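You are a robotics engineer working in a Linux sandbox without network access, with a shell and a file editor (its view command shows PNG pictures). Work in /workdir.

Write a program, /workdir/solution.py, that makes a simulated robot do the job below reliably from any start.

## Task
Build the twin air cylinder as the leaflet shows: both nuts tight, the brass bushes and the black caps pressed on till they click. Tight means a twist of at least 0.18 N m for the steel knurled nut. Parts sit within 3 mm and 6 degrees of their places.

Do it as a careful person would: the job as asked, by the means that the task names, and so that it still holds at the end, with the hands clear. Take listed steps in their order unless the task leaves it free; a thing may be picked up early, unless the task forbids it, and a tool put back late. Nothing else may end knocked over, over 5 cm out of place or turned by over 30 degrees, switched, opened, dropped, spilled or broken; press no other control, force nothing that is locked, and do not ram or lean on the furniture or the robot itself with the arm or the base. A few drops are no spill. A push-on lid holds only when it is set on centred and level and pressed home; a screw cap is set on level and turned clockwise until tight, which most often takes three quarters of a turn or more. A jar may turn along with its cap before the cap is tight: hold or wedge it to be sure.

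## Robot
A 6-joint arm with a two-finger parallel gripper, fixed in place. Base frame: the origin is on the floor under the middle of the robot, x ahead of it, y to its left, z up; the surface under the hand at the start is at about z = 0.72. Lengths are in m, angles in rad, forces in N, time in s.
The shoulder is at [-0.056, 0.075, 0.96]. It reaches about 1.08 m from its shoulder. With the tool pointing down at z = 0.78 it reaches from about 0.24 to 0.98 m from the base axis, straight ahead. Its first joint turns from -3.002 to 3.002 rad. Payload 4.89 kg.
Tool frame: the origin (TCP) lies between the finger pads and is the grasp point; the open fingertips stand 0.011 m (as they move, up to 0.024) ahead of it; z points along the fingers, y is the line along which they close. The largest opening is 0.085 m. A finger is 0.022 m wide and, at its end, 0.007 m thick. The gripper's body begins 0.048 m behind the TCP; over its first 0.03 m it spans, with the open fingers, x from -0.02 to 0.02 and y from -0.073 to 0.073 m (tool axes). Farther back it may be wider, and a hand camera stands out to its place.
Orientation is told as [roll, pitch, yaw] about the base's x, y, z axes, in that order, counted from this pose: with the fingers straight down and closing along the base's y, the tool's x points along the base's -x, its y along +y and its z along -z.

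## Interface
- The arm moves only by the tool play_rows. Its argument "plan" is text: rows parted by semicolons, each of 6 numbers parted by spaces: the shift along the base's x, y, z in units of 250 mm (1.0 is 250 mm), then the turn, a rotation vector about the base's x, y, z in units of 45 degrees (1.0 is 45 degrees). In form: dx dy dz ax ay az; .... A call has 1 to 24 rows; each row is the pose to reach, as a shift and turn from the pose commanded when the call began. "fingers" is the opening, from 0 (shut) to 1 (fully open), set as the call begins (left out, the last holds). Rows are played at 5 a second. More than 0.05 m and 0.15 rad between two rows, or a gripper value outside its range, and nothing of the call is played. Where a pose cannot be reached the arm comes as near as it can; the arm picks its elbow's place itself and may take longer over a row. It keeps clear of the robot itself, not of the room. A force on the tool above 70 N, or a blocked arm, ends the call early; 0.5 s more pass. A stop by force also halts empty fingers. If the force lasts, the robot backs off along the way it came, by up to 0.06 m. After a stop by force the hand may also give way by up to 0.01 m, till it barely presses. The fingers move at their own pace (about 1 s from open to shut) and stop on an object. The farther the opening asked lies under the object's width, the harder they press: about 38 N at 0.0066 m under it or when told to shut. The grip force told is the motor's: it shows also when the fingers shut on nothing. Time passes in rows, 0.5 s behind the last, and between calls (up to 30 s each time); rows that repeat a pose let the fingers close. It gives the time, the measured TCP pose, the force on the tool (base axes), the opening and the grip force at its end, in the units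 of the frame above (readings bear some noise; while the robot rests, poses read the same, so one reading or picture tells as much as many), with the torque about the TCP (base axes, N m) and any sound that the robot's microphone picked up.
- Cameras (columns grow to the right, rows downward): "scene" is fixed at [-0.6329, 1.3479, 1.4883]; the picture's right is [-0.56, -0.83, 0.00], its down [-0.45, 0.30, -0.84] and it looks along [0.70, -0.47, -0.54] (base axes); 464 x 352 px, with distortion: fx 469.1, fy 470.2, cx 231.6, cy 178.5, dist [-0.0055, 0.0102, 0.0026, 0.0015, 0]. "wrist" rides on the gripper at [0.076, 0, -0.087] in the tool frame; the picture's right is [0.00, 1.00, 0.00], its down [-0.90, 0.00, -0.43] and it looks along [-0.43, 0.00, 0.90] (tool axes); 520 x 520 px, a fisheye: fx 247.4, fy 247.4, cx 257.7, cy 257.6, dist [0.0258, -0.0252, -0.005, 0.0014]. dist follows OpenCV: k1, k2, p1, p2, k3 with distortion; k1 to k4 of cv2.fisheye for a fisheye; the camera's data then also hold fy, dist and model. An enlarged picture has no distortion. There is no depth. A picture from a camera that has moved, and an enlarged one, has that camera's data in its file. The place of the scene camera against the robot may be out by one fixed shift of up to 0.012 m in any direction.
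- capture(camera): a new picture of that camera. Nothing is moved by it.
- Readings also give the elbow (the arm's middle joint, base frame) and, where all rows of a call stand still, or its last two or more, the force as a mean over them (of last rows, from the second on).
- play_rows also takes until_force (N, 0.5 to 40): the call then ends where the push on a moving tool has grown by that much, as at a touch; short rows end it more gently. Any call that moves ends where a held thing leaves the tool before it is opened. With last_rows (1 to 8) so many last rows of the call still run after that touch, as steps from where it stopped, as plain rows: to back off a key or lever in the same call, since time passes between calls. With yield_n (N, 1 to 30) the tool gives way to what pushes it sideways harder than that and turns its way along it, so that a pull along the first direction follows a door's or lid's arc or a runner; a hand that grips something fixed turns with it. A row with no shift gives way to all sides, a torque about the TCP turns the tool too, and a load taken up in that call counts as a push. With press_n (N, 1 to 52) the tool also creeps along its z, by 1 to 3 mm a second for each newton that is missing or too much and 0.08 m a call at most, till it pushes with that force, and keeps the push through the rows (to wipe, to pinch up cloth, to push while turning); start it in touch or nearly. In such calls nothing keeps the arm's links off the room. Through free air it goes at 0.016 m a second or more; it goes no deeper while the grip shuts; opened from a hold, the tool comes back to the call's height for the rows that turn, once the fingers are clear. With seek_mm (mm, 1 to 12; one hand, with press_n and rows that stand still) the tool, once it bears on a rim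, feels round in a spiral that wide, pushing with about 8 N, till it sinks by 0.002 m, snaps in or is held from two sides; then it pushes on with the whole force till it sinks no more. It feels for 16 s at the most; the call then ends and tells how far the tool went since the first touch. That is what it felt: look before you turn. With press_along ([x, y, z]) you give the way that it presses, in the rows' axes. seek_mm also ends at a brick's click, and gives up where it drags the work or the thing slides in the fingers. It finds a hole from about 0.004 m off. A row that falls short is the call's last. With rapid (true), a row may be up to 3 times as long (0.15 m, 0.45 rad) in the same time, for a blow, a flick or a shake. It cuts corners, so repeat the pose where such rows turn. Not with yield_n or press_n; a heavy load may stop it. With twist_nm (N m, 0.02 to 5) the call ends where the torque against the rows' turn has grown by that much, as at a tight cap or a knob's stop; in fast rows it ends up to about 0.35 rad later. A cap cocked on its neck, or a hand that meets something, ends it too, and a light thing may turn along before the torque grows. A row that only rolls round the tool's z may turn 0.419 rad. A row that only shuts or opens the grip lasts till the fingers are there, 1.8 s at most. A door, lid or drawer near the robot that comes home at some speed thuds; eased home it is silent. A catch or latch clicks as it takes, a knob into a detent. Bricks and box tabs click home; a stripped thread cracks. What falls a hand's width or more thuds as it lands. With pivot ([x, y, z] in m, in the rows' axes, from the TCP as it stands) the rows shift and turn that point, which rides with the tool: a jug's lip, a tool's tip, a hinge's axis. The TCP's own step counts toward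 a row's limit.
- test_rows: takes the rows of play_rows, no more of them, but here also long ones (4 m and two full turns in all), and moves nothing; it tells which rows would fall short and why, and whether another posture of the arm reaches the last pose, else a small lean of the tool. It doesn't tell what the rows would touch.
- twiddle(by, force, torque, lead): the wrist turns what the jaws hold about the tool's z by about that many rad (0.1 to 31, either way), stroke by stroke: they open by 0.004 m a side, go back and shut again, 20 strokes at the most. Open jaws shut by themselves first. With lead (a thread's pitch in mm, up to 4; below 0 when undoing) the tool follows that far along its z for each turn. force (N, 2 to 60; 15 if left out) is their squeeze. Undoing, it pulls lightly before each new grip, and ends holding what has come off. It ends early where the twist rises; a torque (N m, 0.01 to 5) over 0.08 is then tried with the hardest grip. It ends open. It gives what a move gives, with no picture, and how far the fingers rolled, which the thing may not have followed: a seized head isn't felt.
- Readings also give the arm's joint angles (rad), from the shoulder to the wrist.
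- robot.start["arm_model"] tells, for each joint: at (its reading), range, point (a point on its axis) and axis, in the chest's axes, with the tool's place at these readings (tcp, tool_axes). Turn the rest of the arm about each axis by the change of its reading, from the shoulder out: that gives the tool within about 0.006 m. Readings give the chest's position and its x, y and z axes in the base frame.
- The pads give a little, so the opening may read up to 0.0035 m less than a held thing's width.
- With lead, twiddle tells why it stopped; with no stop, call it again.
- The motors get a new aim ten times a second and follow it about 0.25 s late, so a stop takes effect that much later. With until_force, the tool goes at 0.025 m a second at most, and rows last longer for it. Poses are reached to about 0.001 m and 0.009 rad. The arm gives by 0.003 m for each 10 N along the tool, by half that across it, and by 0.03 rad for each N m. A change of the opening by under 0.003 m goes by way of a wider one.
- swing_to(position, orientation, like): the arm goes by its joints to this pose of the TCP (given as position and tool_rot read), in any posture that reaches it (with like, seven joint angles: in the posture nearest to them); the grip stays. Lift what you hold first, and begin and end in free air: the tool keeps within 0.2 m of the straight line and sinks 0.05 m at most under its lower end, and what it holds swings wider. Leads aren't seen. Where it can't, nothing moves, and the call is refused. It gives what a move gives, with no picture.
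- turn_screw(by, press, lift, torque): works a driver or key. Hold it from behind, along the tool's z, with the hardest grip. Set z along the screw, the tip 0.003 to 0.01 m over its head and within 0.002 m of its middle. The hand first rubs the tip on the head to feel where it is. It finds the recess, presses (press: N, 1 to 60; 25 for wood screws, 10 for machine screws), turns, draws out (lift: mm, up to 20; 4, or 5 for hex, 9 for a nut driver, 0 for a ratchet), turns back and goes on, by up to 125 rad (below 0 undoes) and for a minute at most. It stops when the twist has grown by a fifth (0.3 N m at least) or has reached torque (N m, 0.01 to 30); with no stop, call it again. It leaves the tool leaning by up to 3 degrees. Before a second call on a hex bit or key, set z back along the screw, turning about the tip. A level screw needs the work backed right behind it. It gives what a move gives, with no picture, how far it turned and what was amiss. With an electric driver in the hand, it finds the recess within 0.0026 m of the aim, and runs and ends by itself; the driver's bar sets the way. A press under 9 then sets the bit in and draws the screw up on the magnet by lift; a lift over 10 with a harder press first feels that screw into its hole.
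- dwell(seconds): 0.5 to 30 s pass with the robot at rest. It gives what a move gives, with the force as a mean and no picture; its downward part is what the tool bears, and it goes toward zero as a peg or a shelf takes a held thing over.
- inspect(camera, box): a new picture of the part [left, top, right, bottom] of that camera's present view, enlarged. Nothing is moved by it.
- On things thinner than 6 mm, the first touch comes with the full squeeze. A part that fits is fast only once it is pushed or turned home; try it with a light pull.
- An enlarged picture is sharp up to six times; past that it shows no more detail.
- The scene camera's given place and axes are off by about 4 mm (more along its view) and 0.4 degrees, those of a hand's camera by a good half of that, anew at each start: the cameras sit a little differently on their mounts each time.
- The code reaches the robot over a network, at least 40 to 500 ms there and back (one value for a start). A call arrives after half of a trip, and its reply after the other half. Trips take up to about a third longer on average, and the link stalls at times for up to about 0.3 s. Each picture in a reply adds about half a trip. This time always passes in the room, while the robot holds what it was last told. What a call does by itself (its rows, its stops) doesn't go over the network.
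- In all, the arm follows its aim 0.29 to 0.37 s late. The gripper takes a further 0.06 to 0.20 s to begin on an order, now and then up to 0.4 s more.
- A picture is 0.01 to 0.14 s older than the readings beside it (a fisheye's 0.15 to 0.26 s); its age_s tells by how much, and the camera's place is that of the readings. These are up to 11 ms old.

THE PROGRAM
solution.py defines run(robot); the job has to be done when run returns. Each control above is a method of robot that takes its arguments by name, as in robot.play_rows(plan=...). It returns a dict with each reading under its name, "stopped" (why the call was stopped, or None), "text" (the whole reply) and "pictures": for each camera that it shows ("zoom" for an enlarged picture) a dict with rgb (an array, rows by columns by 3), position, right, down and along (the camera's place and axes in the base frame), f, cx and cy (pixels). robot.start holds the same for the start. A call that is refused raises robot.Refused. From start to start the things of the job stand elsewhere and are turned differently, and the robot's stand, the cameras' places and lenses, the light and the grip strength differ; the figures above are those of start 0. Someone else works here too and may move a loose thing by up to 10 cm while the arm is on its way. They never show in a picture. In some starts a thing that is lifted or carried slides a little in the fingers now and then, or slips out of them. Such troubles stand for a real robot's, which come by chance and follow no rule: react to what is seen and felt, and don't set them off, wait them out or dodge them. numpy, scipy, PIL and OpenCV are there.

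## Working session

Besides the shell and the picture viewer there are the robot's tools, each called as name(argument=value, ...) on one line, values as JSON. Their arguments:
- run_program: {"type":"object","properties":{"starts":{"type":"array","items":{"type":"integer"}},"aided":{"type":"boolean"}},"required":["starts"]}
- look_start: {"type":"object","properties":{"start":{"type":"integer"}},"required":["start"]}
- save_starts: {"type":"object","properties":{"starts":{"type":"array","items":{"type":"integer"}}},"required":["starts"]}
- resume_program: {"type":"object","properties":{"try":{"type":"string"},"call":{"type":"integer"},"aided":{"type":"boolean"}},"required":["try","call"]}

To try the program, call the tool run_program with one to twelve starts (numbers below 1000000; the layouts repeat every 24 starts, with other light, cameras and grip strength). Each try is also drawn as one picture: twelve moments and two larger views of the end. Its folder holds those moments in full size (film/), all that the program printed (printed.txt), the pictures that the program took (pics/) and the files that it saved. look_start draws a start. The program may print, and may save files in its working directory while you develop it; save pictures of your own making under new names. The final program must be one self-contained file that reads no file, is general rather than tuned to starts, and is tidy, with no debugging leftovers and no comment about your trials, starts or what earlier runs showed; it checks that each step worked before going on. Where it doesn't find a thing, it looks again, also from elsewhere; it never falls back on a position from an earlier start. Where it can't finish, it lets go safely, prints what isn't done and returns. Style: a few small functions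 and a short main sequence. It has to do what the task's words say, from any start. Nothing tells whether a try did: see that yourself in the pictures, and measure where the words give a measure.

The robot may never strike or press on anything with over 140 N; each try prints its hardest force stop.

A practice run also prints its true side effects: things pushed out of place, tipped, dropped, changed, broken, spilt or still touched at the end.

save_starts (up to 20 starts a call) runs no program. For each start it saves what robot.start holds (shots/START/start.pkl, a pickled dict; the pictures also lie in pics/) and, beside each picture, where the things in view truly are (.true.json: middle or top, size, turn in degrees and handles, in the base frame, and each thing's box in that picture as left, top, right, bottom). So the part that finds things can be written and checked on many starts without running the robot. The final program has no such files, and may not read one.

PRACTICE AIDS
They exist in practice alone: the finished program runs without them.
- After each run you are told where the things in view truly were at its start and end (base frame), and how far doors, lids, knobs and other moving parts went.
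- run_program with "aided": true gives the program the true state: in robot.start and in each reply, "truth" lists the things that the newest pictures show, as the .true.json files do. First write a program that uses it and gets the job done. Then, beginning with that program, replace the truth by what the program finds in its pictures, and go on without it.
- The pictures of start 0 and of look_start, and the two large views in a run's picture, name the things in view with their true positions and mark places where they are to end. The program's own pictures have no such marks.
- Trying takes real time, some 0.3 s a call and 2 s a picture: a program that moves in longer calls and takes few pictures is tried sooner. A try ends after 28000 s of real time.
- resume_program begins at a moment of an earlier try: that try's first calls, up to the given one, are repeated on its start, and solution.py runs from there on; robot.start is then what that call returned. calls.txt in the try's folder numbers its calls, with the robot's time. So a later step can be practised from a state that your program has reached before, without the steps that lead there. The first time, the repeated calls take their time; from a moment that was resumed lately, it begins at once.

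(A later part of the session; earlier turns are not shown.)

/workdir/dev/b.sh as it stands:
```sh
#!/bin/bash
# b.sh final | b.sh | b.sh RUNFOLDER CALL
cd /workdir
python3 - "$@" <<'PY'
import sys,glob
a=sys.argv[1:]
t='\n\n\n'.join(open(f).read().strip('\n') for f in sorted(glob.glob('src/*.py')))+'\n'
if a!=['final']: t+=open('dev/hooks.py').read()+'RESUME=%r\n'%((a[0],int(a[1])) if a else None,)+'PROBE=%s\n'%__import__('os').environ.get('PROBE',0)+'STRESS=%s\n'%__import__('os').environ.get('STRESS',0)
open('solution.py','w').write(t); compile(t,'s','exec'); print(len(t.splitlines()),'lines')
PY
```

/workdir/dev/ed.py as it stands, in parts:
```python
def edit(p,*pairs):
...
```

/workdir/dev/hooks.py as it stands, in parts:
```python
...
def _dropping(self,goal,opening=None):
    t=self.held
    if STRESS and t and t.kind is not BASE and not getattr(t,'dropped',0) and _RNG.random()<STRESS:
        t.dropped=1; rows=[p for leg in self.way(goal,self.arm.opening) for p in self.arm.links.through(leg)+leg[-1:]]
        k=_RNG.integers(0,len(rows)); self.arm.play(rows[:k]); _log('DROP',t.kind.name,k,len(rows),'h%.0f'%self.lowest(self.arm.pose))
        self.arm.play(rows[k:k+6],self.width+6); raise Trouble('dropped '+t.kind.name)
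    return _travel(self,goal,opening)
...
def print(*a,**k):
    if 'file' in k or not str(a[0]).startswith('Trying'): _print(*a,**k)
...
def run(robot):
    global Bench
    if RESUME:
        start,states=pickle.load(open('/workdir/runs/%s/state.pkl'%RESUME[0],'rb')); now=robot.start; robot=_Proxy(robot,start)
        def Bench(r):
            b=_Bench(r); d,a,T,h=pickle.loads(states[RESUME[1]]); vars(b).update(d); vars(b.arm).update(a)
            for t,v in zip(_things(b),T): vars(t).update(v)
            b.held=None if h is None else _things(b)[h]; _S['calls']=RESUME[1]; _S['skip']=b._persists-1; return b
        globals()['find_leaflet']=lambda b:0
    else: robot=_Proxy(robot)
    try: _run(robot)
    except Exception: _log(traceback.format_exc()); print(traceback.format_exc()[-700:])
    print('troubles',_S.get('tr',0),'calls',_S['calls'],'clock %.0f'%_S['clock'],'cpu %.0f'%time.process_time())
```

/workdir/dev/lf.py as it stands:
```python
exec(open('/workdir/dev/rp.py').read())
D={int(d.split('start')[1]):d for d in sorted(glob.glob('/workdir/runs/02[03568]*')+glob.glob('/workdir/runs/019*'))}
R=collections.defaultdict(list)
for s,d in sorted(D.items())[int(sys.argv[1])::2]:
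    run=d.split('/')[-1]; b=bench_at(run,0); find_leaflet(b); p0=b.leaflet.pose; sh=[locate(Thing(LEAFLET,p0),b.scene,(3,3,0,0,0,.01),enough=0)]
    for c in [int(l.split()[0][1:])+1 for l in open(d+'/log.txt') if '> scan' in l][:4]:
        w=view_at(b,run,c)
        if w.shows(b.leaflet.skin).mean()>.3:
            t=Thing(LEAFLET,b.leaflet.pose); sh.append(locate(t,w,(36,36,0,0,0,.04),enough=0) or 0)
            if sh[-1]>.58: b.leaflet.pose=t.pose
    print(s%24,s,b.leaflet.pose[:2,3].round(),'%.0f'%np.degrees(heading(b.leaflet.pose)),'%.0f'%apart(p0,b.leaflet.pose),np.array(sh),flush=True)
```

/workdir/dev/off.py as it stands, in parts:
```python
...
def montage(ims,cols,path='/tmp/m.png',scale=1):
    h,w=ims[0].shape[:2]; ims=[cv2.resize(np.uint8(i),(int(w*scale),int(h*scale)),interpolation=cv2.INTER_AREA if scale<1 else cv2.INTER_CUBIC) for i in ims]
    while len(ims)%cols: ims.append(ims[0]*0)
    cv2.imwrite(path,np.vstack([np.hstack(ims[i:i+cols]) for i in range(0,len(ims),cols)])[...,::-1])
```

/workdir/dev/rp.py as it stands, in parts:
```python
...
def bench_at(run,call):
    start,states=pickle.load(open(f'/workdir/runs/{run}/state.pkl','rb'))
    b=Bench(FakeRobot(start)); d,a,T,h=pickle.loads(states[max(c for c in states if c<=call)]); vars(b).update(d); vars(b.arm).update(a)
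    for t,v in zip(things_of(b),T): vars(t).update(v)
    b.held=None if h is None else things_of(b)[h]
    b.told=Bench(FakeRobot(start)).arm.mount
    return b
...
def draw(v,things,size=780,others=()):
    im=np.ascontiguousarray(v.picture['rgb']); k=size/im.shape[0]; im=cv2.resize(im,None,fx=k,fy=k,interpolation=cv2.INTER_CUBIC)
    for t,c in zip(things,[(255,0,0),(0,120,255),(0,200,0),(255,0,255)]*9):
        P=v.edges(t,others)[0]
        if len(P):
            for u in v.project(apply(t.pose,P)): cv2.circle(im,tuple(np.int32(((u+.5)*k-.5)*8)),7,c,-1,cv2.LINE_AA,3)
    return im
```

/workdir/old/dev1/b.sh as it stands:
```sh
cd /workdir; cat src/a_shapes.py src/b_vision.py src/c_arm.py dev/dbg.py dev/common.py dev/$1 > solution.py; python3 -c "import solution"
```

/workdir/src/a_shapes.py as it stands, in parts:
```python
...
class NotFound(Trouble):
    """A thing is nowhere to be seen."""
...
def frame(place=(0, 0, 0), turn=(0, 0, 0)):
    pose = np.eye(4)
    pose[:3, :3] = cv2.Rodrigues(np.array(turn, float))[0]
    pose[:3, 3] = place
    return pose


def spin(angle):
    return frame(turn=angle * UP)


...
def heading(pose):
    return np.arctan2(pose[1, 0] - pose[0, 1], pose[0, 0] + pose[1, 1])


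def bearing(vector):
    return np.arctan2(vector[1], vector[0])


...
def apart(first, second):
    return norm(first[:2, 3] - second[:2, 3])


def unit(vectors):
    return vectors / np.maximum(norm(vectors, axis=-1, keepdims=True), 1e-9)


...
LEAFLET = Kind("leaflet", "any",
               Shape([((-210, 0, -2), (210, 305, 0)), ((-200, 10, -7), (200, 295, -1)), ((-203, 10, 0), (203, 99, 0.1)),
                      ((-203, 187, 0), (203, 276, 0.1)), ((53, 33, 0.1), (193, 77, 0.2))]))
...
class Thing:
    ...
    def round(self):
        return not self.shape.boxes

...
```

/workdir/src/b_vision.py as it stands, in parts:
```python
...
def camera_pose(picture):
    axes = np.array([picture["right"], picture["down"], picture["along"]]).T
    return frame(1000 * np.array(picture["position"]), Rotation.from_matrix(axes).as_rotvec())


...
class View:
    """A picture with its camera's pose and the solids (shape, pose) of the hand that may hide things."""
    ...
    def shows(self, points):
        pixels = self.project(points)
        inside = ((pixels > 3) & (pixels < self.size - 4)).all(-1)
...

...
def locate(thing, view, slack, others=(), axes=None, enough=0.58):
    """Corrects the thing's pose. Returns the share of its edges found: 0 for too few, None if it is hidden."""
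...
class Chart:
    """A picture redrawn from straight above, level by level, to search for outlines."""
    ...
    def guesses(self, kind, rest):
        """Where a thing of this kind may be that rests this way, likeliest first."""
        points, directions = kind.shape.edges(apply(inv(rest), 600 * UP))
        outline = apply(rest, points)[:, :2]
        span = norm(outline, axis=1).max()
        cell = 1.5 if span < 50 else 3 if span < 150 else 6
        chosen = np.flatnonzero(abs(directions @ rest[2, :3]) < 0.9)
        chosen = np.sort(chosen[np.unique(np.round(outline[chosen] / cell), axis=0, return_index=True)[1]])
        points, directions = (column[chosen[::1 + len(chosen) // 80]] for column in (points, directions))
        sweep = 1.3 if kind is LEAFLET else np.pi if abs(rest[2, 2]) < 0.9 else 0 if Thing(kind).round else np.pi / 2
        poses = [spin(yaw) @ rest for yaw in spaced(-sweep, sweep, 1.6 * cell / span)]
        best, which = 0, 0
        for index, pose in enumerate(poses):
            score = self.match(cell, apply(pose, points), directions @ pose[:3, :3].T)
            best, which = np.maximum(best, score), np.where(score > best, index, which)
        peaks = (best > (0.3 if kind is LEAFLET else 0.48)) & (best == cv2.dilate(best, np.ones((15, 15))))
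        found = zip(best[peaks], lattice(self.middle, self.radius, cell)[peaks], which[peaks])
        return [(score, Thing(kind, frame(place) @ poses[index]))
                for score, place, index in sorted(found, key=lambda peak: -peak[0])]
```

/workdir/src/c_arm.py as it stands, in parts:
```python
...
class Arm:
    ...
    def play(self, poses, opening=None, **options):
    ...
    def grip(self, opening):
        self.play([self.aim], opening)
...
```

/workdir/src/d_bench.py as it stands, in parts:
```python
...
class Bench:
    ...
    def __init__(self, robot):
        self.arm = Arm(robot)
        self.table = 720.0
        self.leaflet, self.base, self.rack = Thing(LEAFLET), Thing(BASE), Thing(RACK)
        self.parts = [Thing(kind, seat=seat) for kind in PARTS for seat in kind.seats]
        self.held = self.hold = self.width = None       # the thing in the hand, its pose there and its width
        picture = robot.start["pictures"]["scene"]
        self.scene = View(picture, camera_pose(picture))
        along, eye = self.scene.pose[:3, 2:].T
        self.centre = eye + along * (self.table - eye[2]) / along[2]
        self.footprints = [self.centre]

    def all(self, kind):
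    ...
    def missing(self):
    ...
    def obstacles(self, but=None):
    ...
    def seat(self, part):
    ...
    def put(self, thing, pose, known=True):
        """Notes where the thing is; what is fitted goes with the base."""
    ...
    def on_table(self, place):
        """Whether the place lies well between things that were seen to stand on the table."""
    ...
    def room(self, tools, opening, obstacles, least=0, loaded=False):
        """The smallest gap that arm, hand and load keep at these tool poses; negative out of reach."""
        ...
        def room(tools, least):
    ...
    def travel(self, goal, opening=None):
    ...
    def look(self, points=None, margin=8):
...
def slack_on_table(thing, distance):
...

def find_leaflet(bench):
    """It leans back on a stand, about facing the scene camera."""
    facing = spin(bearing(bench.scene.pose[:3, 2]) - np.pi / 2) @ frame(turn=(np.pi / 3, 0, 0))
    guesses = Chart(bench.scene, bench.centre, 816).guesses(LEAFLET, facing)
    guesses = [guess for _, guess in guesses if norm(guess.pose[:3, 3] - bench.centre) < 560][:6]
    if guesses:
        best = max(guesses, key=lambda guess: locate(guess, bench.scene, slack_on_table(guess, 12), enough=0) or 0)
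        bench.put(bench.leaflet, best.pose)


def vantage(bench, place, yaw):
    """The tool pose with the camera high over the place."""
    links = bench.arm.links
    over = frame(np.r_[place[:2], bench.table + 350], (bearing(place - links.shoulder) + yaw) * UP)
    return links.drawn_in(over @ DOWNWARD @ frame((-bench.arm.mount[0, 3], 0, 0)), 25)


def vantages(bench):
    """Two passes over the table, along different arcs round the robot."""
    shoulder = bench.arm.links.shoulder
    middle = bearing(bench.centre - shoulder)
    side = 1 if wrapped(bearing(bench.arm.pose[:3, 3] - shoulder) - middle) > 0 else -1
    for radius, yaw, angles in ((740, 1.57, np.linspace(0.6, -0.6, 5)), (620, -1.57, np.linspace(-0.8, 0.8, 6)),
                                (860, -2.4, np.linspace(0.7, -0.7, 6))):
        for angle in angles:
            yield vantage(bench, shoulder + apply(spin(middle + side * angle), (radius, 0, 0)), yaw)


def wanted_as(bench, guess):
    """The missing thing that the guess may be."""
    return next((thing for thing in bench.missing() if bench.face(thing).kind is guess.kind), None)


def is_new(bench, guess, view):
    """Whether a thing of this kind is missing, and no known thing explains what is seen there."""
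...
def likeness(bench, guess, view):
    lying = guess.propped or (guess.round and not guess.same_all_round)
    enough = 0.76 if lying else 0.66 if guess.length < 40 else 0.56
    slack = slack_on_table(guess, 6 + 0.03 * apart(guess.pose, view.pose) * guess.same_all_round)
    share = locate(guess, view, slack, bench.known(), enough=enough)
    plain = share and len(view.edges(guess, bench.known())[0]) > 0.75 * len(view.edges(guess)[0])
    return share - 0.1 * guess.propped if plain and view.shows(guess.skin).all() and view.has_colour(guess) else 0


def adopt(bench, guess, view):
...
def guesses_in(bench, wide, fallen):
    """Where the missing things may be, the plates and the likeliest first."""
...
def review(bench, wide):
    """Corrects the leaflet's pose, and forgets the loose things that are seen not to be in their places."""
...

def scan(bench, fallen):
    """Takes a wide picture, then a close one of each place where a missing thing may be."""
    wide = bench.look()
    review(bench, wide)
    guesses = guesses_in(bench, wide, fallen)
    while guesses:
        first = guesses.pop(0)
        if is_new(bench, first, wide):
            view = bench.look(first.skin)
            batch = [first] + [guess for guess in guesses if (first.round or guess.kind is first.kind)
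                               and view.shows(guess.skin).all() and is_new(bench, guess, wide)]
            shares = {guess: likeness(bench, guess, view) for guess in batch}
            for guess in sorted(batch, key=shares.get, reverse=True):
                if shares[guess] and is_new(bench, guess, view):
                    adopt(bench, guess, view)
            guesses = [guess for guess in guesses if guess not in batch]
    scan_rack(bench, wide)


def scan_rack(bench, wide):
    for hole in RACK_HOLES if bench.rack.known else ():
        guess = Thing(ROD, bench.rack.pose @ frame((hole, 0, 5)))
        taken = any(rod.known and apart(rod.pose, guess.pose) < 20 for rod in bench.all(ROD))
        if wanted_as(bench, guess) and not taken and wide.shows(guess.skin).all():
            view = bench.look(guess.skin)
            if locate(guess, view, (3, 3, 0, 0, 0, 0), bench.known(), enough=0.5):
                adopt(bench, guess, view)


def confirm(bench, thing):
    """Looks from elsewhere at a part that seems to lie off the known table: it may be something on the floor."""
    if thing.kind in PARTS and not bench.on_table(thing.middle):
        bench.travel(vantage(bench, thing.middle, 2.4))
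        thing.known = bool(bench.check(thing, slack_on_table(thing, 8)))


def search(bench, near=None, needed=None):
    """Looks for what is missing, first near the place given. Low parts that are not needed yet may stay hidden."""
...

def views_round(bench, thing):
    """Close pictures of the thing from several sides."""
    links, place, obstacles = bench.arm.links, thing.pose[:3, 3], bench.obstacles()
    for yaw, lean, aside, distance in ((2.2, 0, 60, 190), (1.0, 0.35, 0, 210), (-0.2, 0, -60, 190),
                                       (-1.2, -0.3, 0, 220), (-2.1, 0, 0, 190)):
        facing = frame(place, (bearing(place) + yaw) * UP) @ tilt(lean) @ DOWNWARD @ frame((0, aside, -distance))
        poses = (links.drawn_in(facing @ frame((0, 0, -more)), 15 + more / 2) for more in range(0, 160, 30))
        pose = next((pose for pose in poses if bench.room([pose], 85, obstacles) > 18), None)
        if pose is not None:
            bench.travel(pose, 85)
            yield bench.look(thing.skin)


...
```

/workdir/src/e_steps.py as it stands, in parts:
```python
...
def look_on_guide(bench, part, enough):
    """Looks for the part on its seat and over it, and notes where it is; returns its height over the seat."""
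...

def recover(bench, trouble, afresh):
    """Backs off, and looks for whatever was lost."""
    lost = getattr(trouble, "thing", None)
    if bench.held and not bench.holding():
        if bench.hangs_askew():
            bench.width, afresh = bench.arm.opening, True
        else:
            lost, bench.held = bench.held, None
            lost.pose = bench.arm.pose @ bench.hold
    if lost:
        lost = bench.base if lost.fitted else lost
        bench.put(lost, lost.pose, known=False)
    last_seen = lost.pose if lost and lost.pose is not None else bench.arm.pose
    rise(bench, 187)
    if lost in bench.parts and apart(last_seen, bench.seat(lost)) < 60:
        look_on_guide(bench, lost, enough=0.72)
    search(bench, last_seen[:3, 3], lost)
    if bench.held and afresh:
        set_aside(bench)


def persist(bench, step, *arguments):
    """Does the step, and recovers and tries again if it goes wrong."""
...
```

View /tmp/m.png

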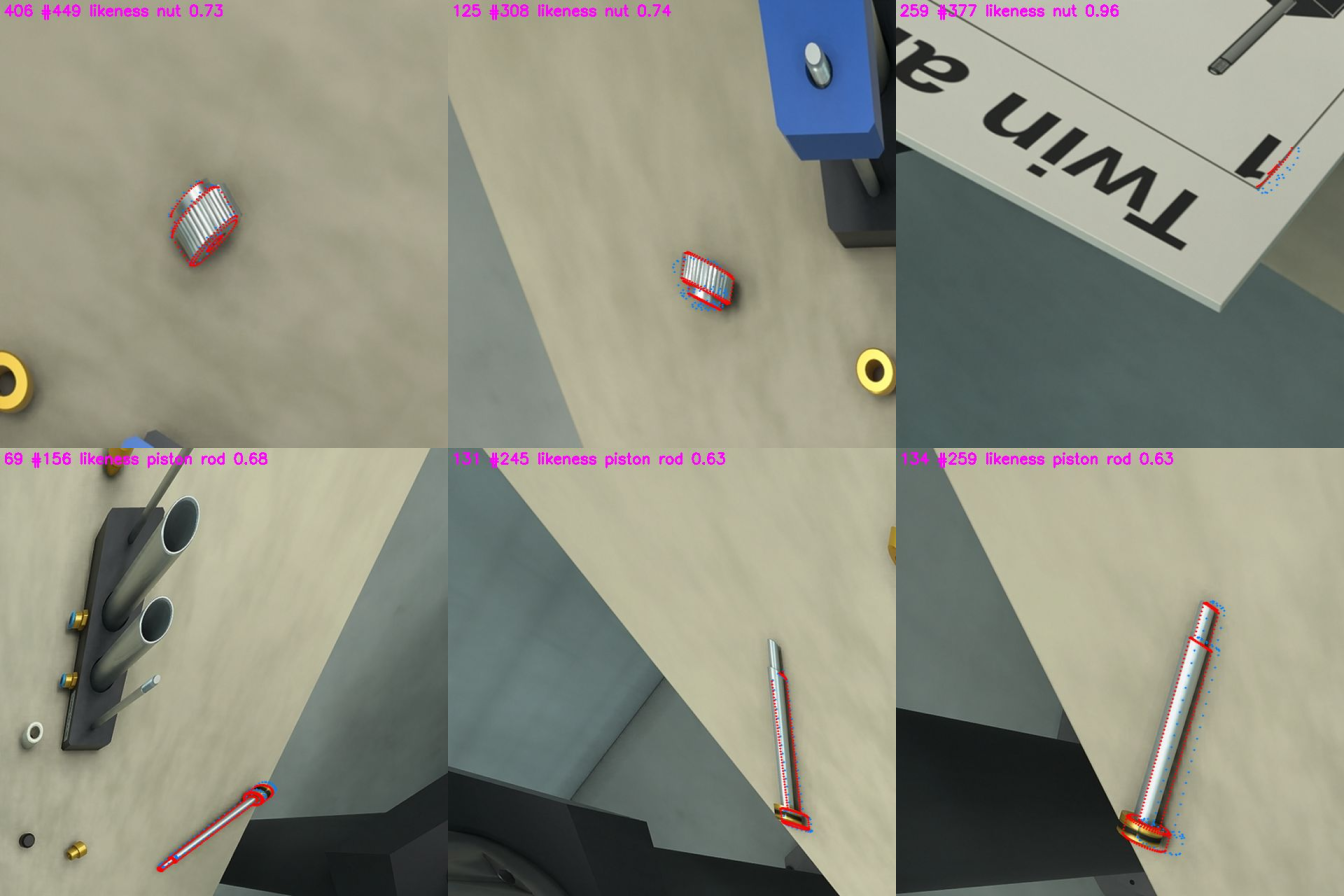

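```bash
cd /workdir && for d in runs/028_*; do echo $d drops $(grep -c DROP $d/log.txt) slips $(grep -c 'TROUBLE.*left the tool' $d/log.txt); done; for r in 020 023 025 026; do echo $r $(cat runs/${r}_*/log.txt | grep -c 'TROUBLE.*\(left the tool\|not in the fingers\)') $(ls -d runs/${r}_* | wc -l); done; cat dev/st.py; ls runs | cut -c1-3 | uniq -c | tr '\n' ' '
```

```text
runs/028_start60 drops 3 slips 1
runs/028_start61 drops 1 slips 0
runs/028_start65 drops 5 slips 0
runs/028_start72 drops 0 slips 0
runs/028_start73 drops 5 slips 0
runs/028_start74 drops 2 slips 1
runs/028_start76 drops 2 slips 0
runs/028_start79 drops 2 slips 1
020 19 12
023 12 12
025 10 12
026 15 12
exec(open('/workdir/dev/off.py').read())
import re,collections
R=collections.defaultdict(list); S=collections.defaultdict(list)
for d in sorted(sum([glob.glob('/workdir/runs/%s*'%p) for p in sys.argv[1:]],[])):
    s=int(d.split('start')[1]); T=truth(s); first=True; n=0
    for l in open(d+'/log.txt'):
        if 'STEP calibrate' in l: first=False
        if first and '> scan' in l: n+=1
        m=re.search(r'see (\S+) (piston rod|\S+) (\d\.\d+) \[([^\]]*)\] tilt\[([^\]]*)\]',l)
        if not m: continue
        who,k,sh=m[1],m[2],float(m[3]); p=np.array(m[4].split(),float); tl=norm(np.array(m[5].split(),float))
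        if who=='likeness' and first and tl<1 and p[2]<722 and ' True' in l:
            ok=any(u.kind.name==k and norm(u.pose[:2,3]-p[:2])<10 for u in T); R[k,ok].append(sh)
        elif who in('pick_up','check_assembly','line_up','nut_gap','scan_rack','calibrate') and not(who=='pick_up' and prev==('pick_up',k)): S[who,k].append(sh)
        prev=(who,k)
    S['scans',''].append(-n)
for k in sorted(R): print(k,len(R[k]),np.sort(R[k])[:12] if k[1] else np.sort(R[k])[::-1][:12],'med %.2f'%np.median(R[k]))
for k in sorted(S): print(k,len(S[k]),np.sort(S[k])[:14],'med %.2f'%np.median(S[k]))
      1 003       1 004       1 005       1 006       1 007       1 008       1 009       1 010       1 011       1 012       1 013       1 014       8 015       4 016      10 017       6 018       8 019      12 020       1 021       1 022      12 023       1 024      12 025      12 026       1 027       8 028 
```

```bash
cd /workdir && cat > /tmp/c.py <<'E'
import cv2,numpy as np
a=cv2.imread('runs/028_start60/f406.jpg')[240:400,210:370]
import glob
f=sorted(glob.glob('runs/028_start60/pics/*449*.png'));print(f)
b=cv2.resize(cv2.imread(f[0]),(640,640),interpolation=cv2.INTER_CUBIC)[240:400,210:370]
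cv2.imwrite('/tmp/m.png',cv2.resize(np.hstack([a,b]),None,fx=3,fy=3,interpolation=cv2.INTER_CUBIC))
E
python3 /tmp/c.py; cat runs/02[03568]_*/log.txt | grep -B0 -A1 '> adopt' | grep ' at ' | grep -v 'tilt\[-\?0\. *-\?0\.\]' | wc -l; for d in runs/02[03568]_*; do python3 - $d <<'E'
import sys,re
L=open(sys.argv[1]+'/log.txt').read().splitlines()
for i,l in enumerate(L):
    if '  at ' in l and not re.search(r'tilt\[ *-?0\. +-?0\.\]',l):
        key=l.split(' at ')[1].strip()
        m=[k for k in L[max(0,i-300):i] if key in k and 'likeness' in k]
        n=[k for k in L[i:i+300] if 'see pick_up' in k][:1]
        if m: print(sys.argv[1][5:],m[-1].split('likeness')[1].split('[')[0],'->',n and n[0].split('pick_up')[1].split('[')[0])
E
done
```

```text
['runs/028_start60/pics/449_zoom.png']
30
020_start10  piston rod 0.76  ->  piston rod 0.87 
020_start9  bush 0.85  ->  bush 0.99 
020_start9  cap 0.83  ->  cap 0.15 
020_start9  cap 0.77  ->  cap 0.23 
020_start9  cap 0.78  ->  cap 0.22 
020_start9  cap 0.81  ->  cap 0.21 
020_start9  cap 0.80  ->  cap 0.15 
020_start9  cap 0.83  ->  cap 0.18 
020_start9  cap 0.85  ->  cap 0.12 
020_start9  cap 0.77  ->  cap 0.18 
020_start9  cap 0.84  ->  cap 0.18 
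020_start9  cap 0.82  ->  cap 0.14 
023_start49  nut 0.83  ->  nut 0.86 
025_start59  piston rod 0.77  ->  piston rod 0.76 
026_start61  bush 0.78  ->  bush 0.94 
026_start64  cap 0.84  ->  cap 0.84 
026_start68  nut 0.84  ->  nut 0.79 
026_start70  bush 0.78  ->  bush 0.97 
026_start71  yoke 0.93  ->  yoke 1.00 
028_start60  sleeve 0.87  ->  sleeve 0.85 
028_start65  sleeve 0.85  ->  sleeve 0.92 
028_start65  sleeve 0.84  ->  sleeve 0.96 
028_start73  piston rod 0.77  ->  piston rod 0.74 
028_start73  sleeve 0.81  ->  sleeve 0.94 
028_start74  piston rod 0.84  ->  piston rod 0.83 
028_start74  bush 0.83  -> []
028_start79  sleeve 0.77  ->  sleeve 0.03 
028_start79  sleeve 0.81  ->  sleeve 0.93 
028_start79  bush 0.87  ->  bush 0.95 
028_start79  bush 0.77  ->  bush 0.90 
```

View /tmp/m.png

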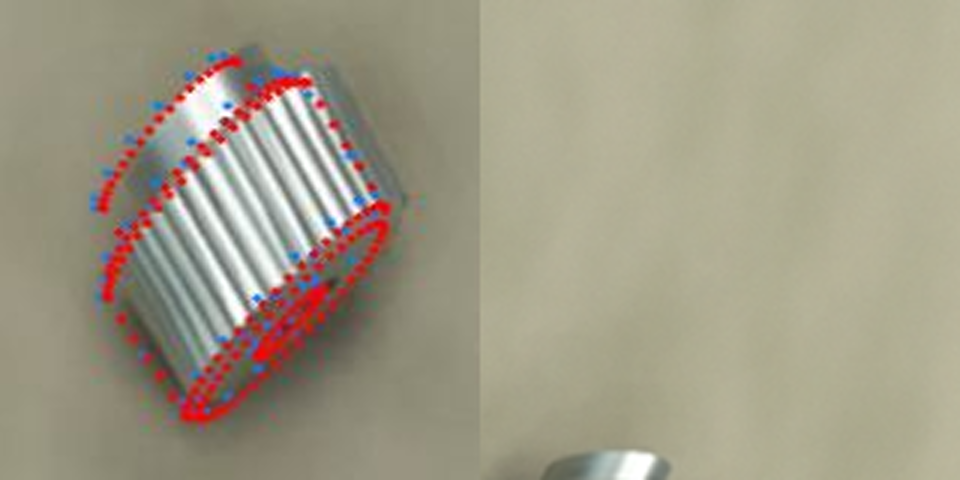

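```bash
cd /workdir && cp -r src old/src8 && cat dev/ed.py && python3 - <<'E'
exec(open('/workdir/dev/ed.py').read())
t=open('src/d_bench.py').read()
a=t.index('def scan(bench, fallen):'); b=t.index('def scan_rack(')
t=t[:a]+'''def sightings(bench, wide, fallen):
    """Takes a close picture of each place where a missing thing may be, and yields what looks like one."""
    guesses = guesses_in(bench, wide, fallen)
    while guesses:
        first = guesses.pop(0)
        if is_new(bench, first, wide):
            view = bench.look(first.skin)
            batch = [first] + [guess for guess in guesses if (first.round or guess.kind is first.kind)
                               and view.shows(guess.skin).all() and is_new(bench, guess, wide)]
            shares = {guess: likeness(bench, guess, view) for guess in batch}
            for guess in sorted(batch, key=shares.get, reverse=True):
                if shares[guess] and is_new(bench, guess, view):
                    yield guess, shares[guess], view
            guesses = [guess for guess in guesses if guess not in batch]


'''+t[b:]
a=t.index('def confirm('); b=t.index('def views_round(')
t=t[:a]+'''def visit(bench, pose):
    """Takes the hand to a vantage point if there is room; tells whether it did."""
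    clear = bench.room([pose], 85, bench.obstacles(bench.held)) > 5
    if clear:
        bench.travel(pose, None if bench.held else 85)
    return clear


def confirm(bench, guess, wide):
    """Adopts a doubtful guess if it also shows from its other side."""
    beyond = guess.middle + 70 * unit((guess.middle - wide.pose[:3, 3]) * (1, 1, 0))
    if is_new(bench, guess, wide) and any(visit(bench, vantage(bench, beyond, yaw)) for yaw in (2.4, 0.8, -0.8)):
        view = bench.look(guess.skin)
        if likeness(bench, guess, view):
            adopt(bench, guess, view)


def scan(bench, fallen):
    """Looks for the missing things from here; fallen ones may lie any way up, and anywhere."""
    wide, doubts = bench.look(), {}
    review(bench, wide)
    for guess, share, view in sightings(bench, wide, fallen):
        if fallen and (share < 0.78 or not bench.on_table(guess.middle)):
            doubts[guess] = share
        else:
            adopt(bench, guess, view)
            bench.footprints.append(guess.skin)
    scan_rack(bench, wide)
    for guess in sorted(doubts, key=doubts.get, reverse=True)[:4]:
        confirm(bench, guess, wide)


def search(bench, near=None, needed=None):
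    """Looks for what is missing, first near the place given. Low parts that are not needed yet may stay hidden."""
    close_by = [] if near is None else [vantage(bench, near + (shift, shift, 0), yaw)
                                        for shift, yaw in ((0, 1.57), (60, 0.3), (-60, -1.57))]
    for count, pose in enumerate(close_by + list(vantages(bench))):
        if (bench.missing() or not (count or bench.held)) and visit(bench, pose):
            scan(bench, fallen=near is not None or count > 10)
    if any(thing is needed or thing.height > 50 for thing in bench.missing()):
        raise NotFound("not found: " + ", ".join(thing.kind.name for thing in bench.missing()))


'''+t[b:]
t=t.replace("enough = 0.76 if lying else 0.66 if guess.length < 40 else 0.56","enough = 0.66 if lying or guess.length < 40 else 0.56")
open('src/d_bench.py','w').write(t)
E
cat > /tmp/lf2.py <<'E'
exec(open('/workdir/dev/rp.py').read())
ims=[]
for run in [glob.glob('/workdir/runs/0*_start%d'%s)[-1].split('/')[-1] for s in (31,39,72)]:
    b=bench_at(run,0)
    facing = spin(bearing(b.scene.pose[:3, 2]) - np.pi / 2) @ frame(turn=(np.pi / 3, 0, 0))
    G=Chart(b.scene,b.centre,816).guesses(LEAFLET,facing); print(run,len(G),'facing %.0f'%np.degrees(heading(facing)))
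    for s,g in G[:10]:
        p=g.pose; sh=locate(g,b.scene,slack_on_table(g,12),enough=0) or 0
        print('%.2f'%s,p[:2,3].round(),'%.0f'%np.degrees(heading(p)),'d%.0f'%norm(p[:3,3]-b.centre),'%.2f'%sh)
    ims.append(draw(b.scene,[g for s,g in G[:2]],500))
montage(ims,2)
E
dev/b.sh final; python3 /tmp/lf2.py; tail -5 dev/idt.py | head -3; grep -n "def montage" -A4 dev/*.py
```

```text
def edit(p,*pairs):
    p='/workdir/'+p; t=open(p).read()
    for pr in pairs:
        if len(pr)==2:
            assert t.count(pr[0])==1,(p,pr[0],t.count(pr[0])); t=t.replace(*pr)
        else:
            a=t.index(pr[0]); b=t.index(pr[1],a) if pr[1] else len(t); t=t[:a]+pr[2]+t[b:]
    open(p,'w').write(t)
1656 lines
019_start31 32 facing 33
0.49 [993. 596.] 97 d441 0.26
0.47 [987. 668.] 95 d466 0.30
0.46 [687. 236.] -37 d227 0.15
0.45 [993. 764.] 104 d525 0.23
0.45 [999. 524.] 95 d426 0.21
0.45 [753. 284.] -39 d229 0.21
0.44 [843. 596.] -41 d306 0.70
0.44 [795. 644.] -41 d297 0.32
0.43 [1035.  818.] 99 d592 0.21
0.43 [951. 890.] 102 d584 0.25
019_start39 27 facing 27
0.45 [945. 825.] 82 d569 0.28
0.45 [915. 633.] 84 d470 0.27
0.41 [933. 897.] 89 d599 0.28
0.40 [915. 957.] 82 d624 0.35
0.40 [927. 693.] 97 d497 0.23
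0.39 [237. 303.] -48 d318 0.29
0.38 [999. 795.] 97 d602 0.20
0.37 [ 933. 1083.] 101 d727 0.20
0.37 [315. 249.] -45 d318 0.20
0.36 [ 861. 1167.] 89 d751 0.28
028_start72 3 facing 112
0.46 [136. 477.] 172 d206 0.69
0.32 [244. 219.] 59 d463 0.19
0.30 [262. 285.] 57 d401 0.28
        if t.kind is not BARREL: R[t.kind.name,ok].append(share); continue
        v=load(d,call); R['barrel',ok].append(share)
        for a,sh in alt.items():
dev/off.py:22:def montage(ims,cols,path='/tmp/m.png',scale=1):
dev/off.py-23-    h,w=ims[0].shape[:2]; ims=[cv2.resize(np.uint8(i),(int(w*scale),int(h*scale)),interpolation=cv2.INTER_AREA if scale<1 else cv2.INTER_CUBIC) for i in ims]
dev/off.py-24-    while len(ims)%cols: ims.append(ims[0]*0)
dev/off.py-25-    cv2.imwrite(path,np.vstack([np.hstack(ims[i:i+cols]) for i in range(0,len(ims),cols)])[...,::-1])
```

View /tmp/m.png

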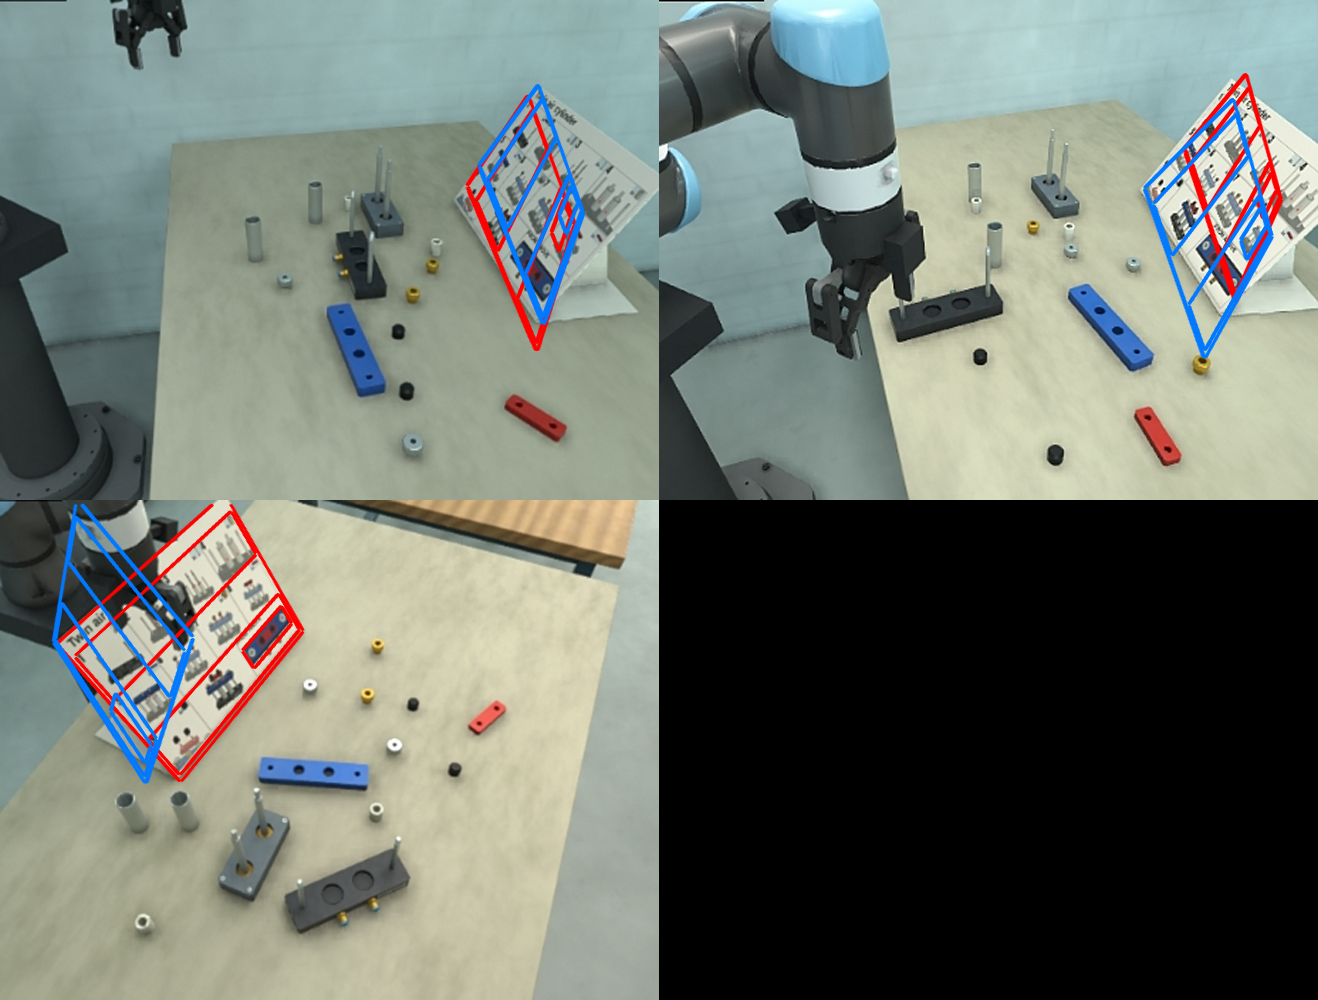

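```bash
cd /workdir && python3 - <<'E'
exec(open('/workdir/dev/ed.py').read())
edit('src/b_vision.py',("sweep = 1.3 if kind","sweep = 1.7 if kind"))
edit('src/d_bench.py',("< 560][:6]","< 560][:24]"),('"""It leans back on a stand, about facing the scene camera."""','"""It leans back on a stand, with its face in the scene camera\'s sight."""'))
E
dev/b.sh final; (python3 dev/lf.py 0 > /tmp/l0 & python3 dev/lf.py 1 > /tmp/l1; wait); cat /tmp/l0 /tmp/l1 | sort -n -k1,1 -k2,2 | sed 's/  */ /g' | paste - - | column -t -s$'\t'
```

```text
1656 linesbash: column: command not found
```

```bash
cat /tmp/l0 /tmp/l1 | sort -n -k1,1 -k2,2 | sed 's/  */ /g; s/\. / /g; s/\.\]/]/; s/0\././g' | paste - - 
```

```text
0 24 [122 491] 173 6 [.69 .91 .75 .75]	0 48 [115 492] 173 13 [.77 .73 .8 .77 .73]
0 72 [114 485] 174 11 [.69 .76 .79 .72 .76]	1 25 [789 639] -41 9 [.78 .73 .8 ]
1 49 [790 649] -42 3 [.85 .75 .65]	1 73 [789 636] -41 9 [.7 .7]
2 26 [658 705] -51 19 [.75 .76]	2 50 [653 706] -52 15 [.82 .79 .71]
2 74 [650 703] -52 11 [.79 .75 .71]	3 27 [ 362 1028] -1 5 [.7 .77]
3 51 [ 355 1008] -2 24 [.79 .68 .8 ]	4 28 [879 519] -42 4 [.73 .8 .71]
4 52 [875 521] -42 16 [.79 .77 .72]	4 76 [882 517] -42 7 [.83 .76 .72]
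5 53 [857 724] -40 32 [.65 .68 .8 ]	6 30 [942 310] -43 8 [.67 .75]
6 54 [943 316] -43 20 [.78 .78 .86]	7 7 [843 604] -46 23 [.75 .73 .74]
7 31 [853 607] -47 9 [.71 .8 .79]	7 55 [840 606] -45 4 [.64 .75 .76]
7 79 [844 601] -46 17 [.68 .71]	8 8 [773 647] -53 17 [.7 .79 .79]
8 56 [782 644] -52 14 [.71 .78 .69]	9 9 [595 769] -31 19 [.8 .74]
9 33 [595 771] -32 5 [.79 .85 .72]	9 57 [593 770] -31 25 [.77 .78 .77]
10 10 [901 542] -45 21 [.63 .73]	10 34 [898 545] -46 29 [.75 .7 ]
10 58 [906 547] -45 18 [.77 .72]	11 11 [787 722] -41 23 [.82 .75 .74]
11 35 [783 718] -41 27 [.8 .72]	11 59 [784 707] -41 20 [.78 .67]
12 36 [ 472 -244] 94 15 [.67 .73 .75 .72]	12 60 [ 479 -254] 94 14 [.74 .72 .81 .8 ]
13 37 [798 702] -50 11 [.78 .77]	13 61 [797 703] -49 20 [.68 .74]
14 38 [797 688] -31 11 [.78 .75 .69]	14 62 [801 686] -32 26 [.7 .63]
15 15 [770 723] -57 2 [.82 .65]	15 39 [770 719] -57 23 [.77 .76 .84]
15 63 [768 724] -56 10 [.66 .85 .76]	16 40 [809 538] -48 12 [.73 .68 .77]
16 64 [808 541] -48 20 [.74 .81 .88]	17 41 [819 697] -42 7 [.84 .72]
17 65 [828 703] -42 16 [.76 .74]	18 18 [683 774] -30 16 [.74 .79 .7 ]
18 42 [688 781] -31 6 [.75 .7 .79]	18 66 [684 777] -31 3 [.71 .72 .77]
19 43 [534 839] -59 12 [.73 .76 .85]	19 67 [538 836] -59 4 [.7 .74 .72]
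20 44 [945 551] -43 27 [.77 .71]	20 68 [929 548] -44 31 [.72 .59]
21 21 [794 689] -42 37 [.78 .81 .75]	21 45 [799 703] -44 17 [.7 .72]
21 69 [790 693] -43 14 [.7 .71]	22 46 [763 778] -54 7 [.77 .72]
22 70 [770 777] -53 13 [.81 .74]	23 47 [486 13] 95 23 [.65 .68 .82 .82]
23 71 [479 16] 95 10 [.78 .86 .75 .72]	
```

```bash
cd /workdir && python3 - <<'E'
exec(open('/workdir/dev/ed.py').read())
t=open('src/d_bench.py').read()
a=t.index('def find_leaflet('); b=t.index('def vantage(')
t=t[:a]+t[b:]
a=t.index('def visit('); b=t.index('def confirm(')
visit=t[a:b]; t=t[:a]+t[b:]
a=t.index('def wanted_as(')
t=t[:a]+visit+'''def spot_leaflet(bench, picture):
    """It leans back on a stand, with its face in the scene camera's sight."""
    view = View(picture, camera_pose(picture))
    facing = spin(bearing(view.pose[:3, 2]) - np.pi / 2) @ frame(turn=(np.pi / 3, 0, 0))
    guesses = Chart(view, bench.centre, 816).guesses(LEAFLET, facing)[:32]
    shares = {guess: locate(guess, view, slack_on_table(guess, 12), enough=0.5) or 0 for _, guess in guesses}
    if any(shares.values()):
        bench.put(bench.leaflet, max(shares, key=shares.get).pose)


def find_leaflet(bench):
    """Finds the leaflet, to keep clear of it; moves the arm on as long as it may be hiding it."""
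    for pose in list(vantages(bench))[:6]:
        spot_leaflet(bench, bench.arm.robot.capture(camera="scene")["pictures"]["scene"])
        if bench.leaflet.known:
            return
        visit(bench, pose)


'''+t[a:]
t=t.replace('''        picture = robot.start["pictures"]["scene"]
        self.scene = View(picture, camera_pose(picture))
        along, eye = self.scene.pose[:3, 2:].T
''','''        along, eye = camera_pose(robot.start["pictures"]["scene"])[:3, 2:].T
''').replace('"""Two passes over the table','"""Three passes over the table')
open('src/d_bench.py','w').write(t)
edit('src/e_steps.py',('''    if lost in bench.parts and apart(last_seen, bench.seat(lost)) < 60:
        look_on_guide(bench, lost, enough=0.72)
''','''    if lost in bench.parts:
        look_on_seats(bench, lost, last_seen)
'''),('def recover(','''def look_on_seats(bench, part, last_seen):
    """A part that was lost over the assembly may have fallen onto its own seat, or onto its twin's."""
    for twin in bench.all(part.kind):
        near = apart(last_seen, bench.seat(twin)) < 90 and last_seen[2, 3] > bench.table + part.kind.level - 10
        if near and not twin.fitted and not part.known:
            part.seat, twin.seat = twin.seat, part.seat
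            look_on_guide(bench, part, enough=0.72)


def recover('''),("    find_leaflet(bench)\n","    persist(bench, find_leaflet)\n"))
edit('dev/hooks.py',("self.arm.play(rows[k:k+6],self.width+6); raise","self.arm.play(rows[k:k+3],self.width+6); self.arm.grip(0); raise"),("        globals()['find_leaflet']=lambda b:0\n",""))
edit('dev/lf.py',("find_leaflet(b);","pic=b.arm.robot.start['pictures']['scene']; b.scene=View(pic,camera_pose(pic)); b.leaflet=Thing(LEAFLET); spot_leaflet(b,pic);"))
E
grep -n "scene" src/*.py; dev/b.sh final; (python3 dev/lf.py 0 > /tmp/m0 & python3 dev/lf.py 1 > /tmp/m1; wait); diff /tmp/l0 /tmp/m0; diff /tmp/l1 /tmp/m1; STRESS=0.3 dev/b.sh
```

```text
src/d_bench.py:12:        along, eye = camera_pose(robot.start["pictures"]["scene"])[:3, 2:].T
src/d_bench.py:166:    """It leans back on a stand, with its face in the scene camera's sight."""
src/d_bench.py:178:        spot_leaflet(bench, bench.arm.robot.capture(camera="scene")["pictures"]["scene"])
1672 lines
1790 lines
```

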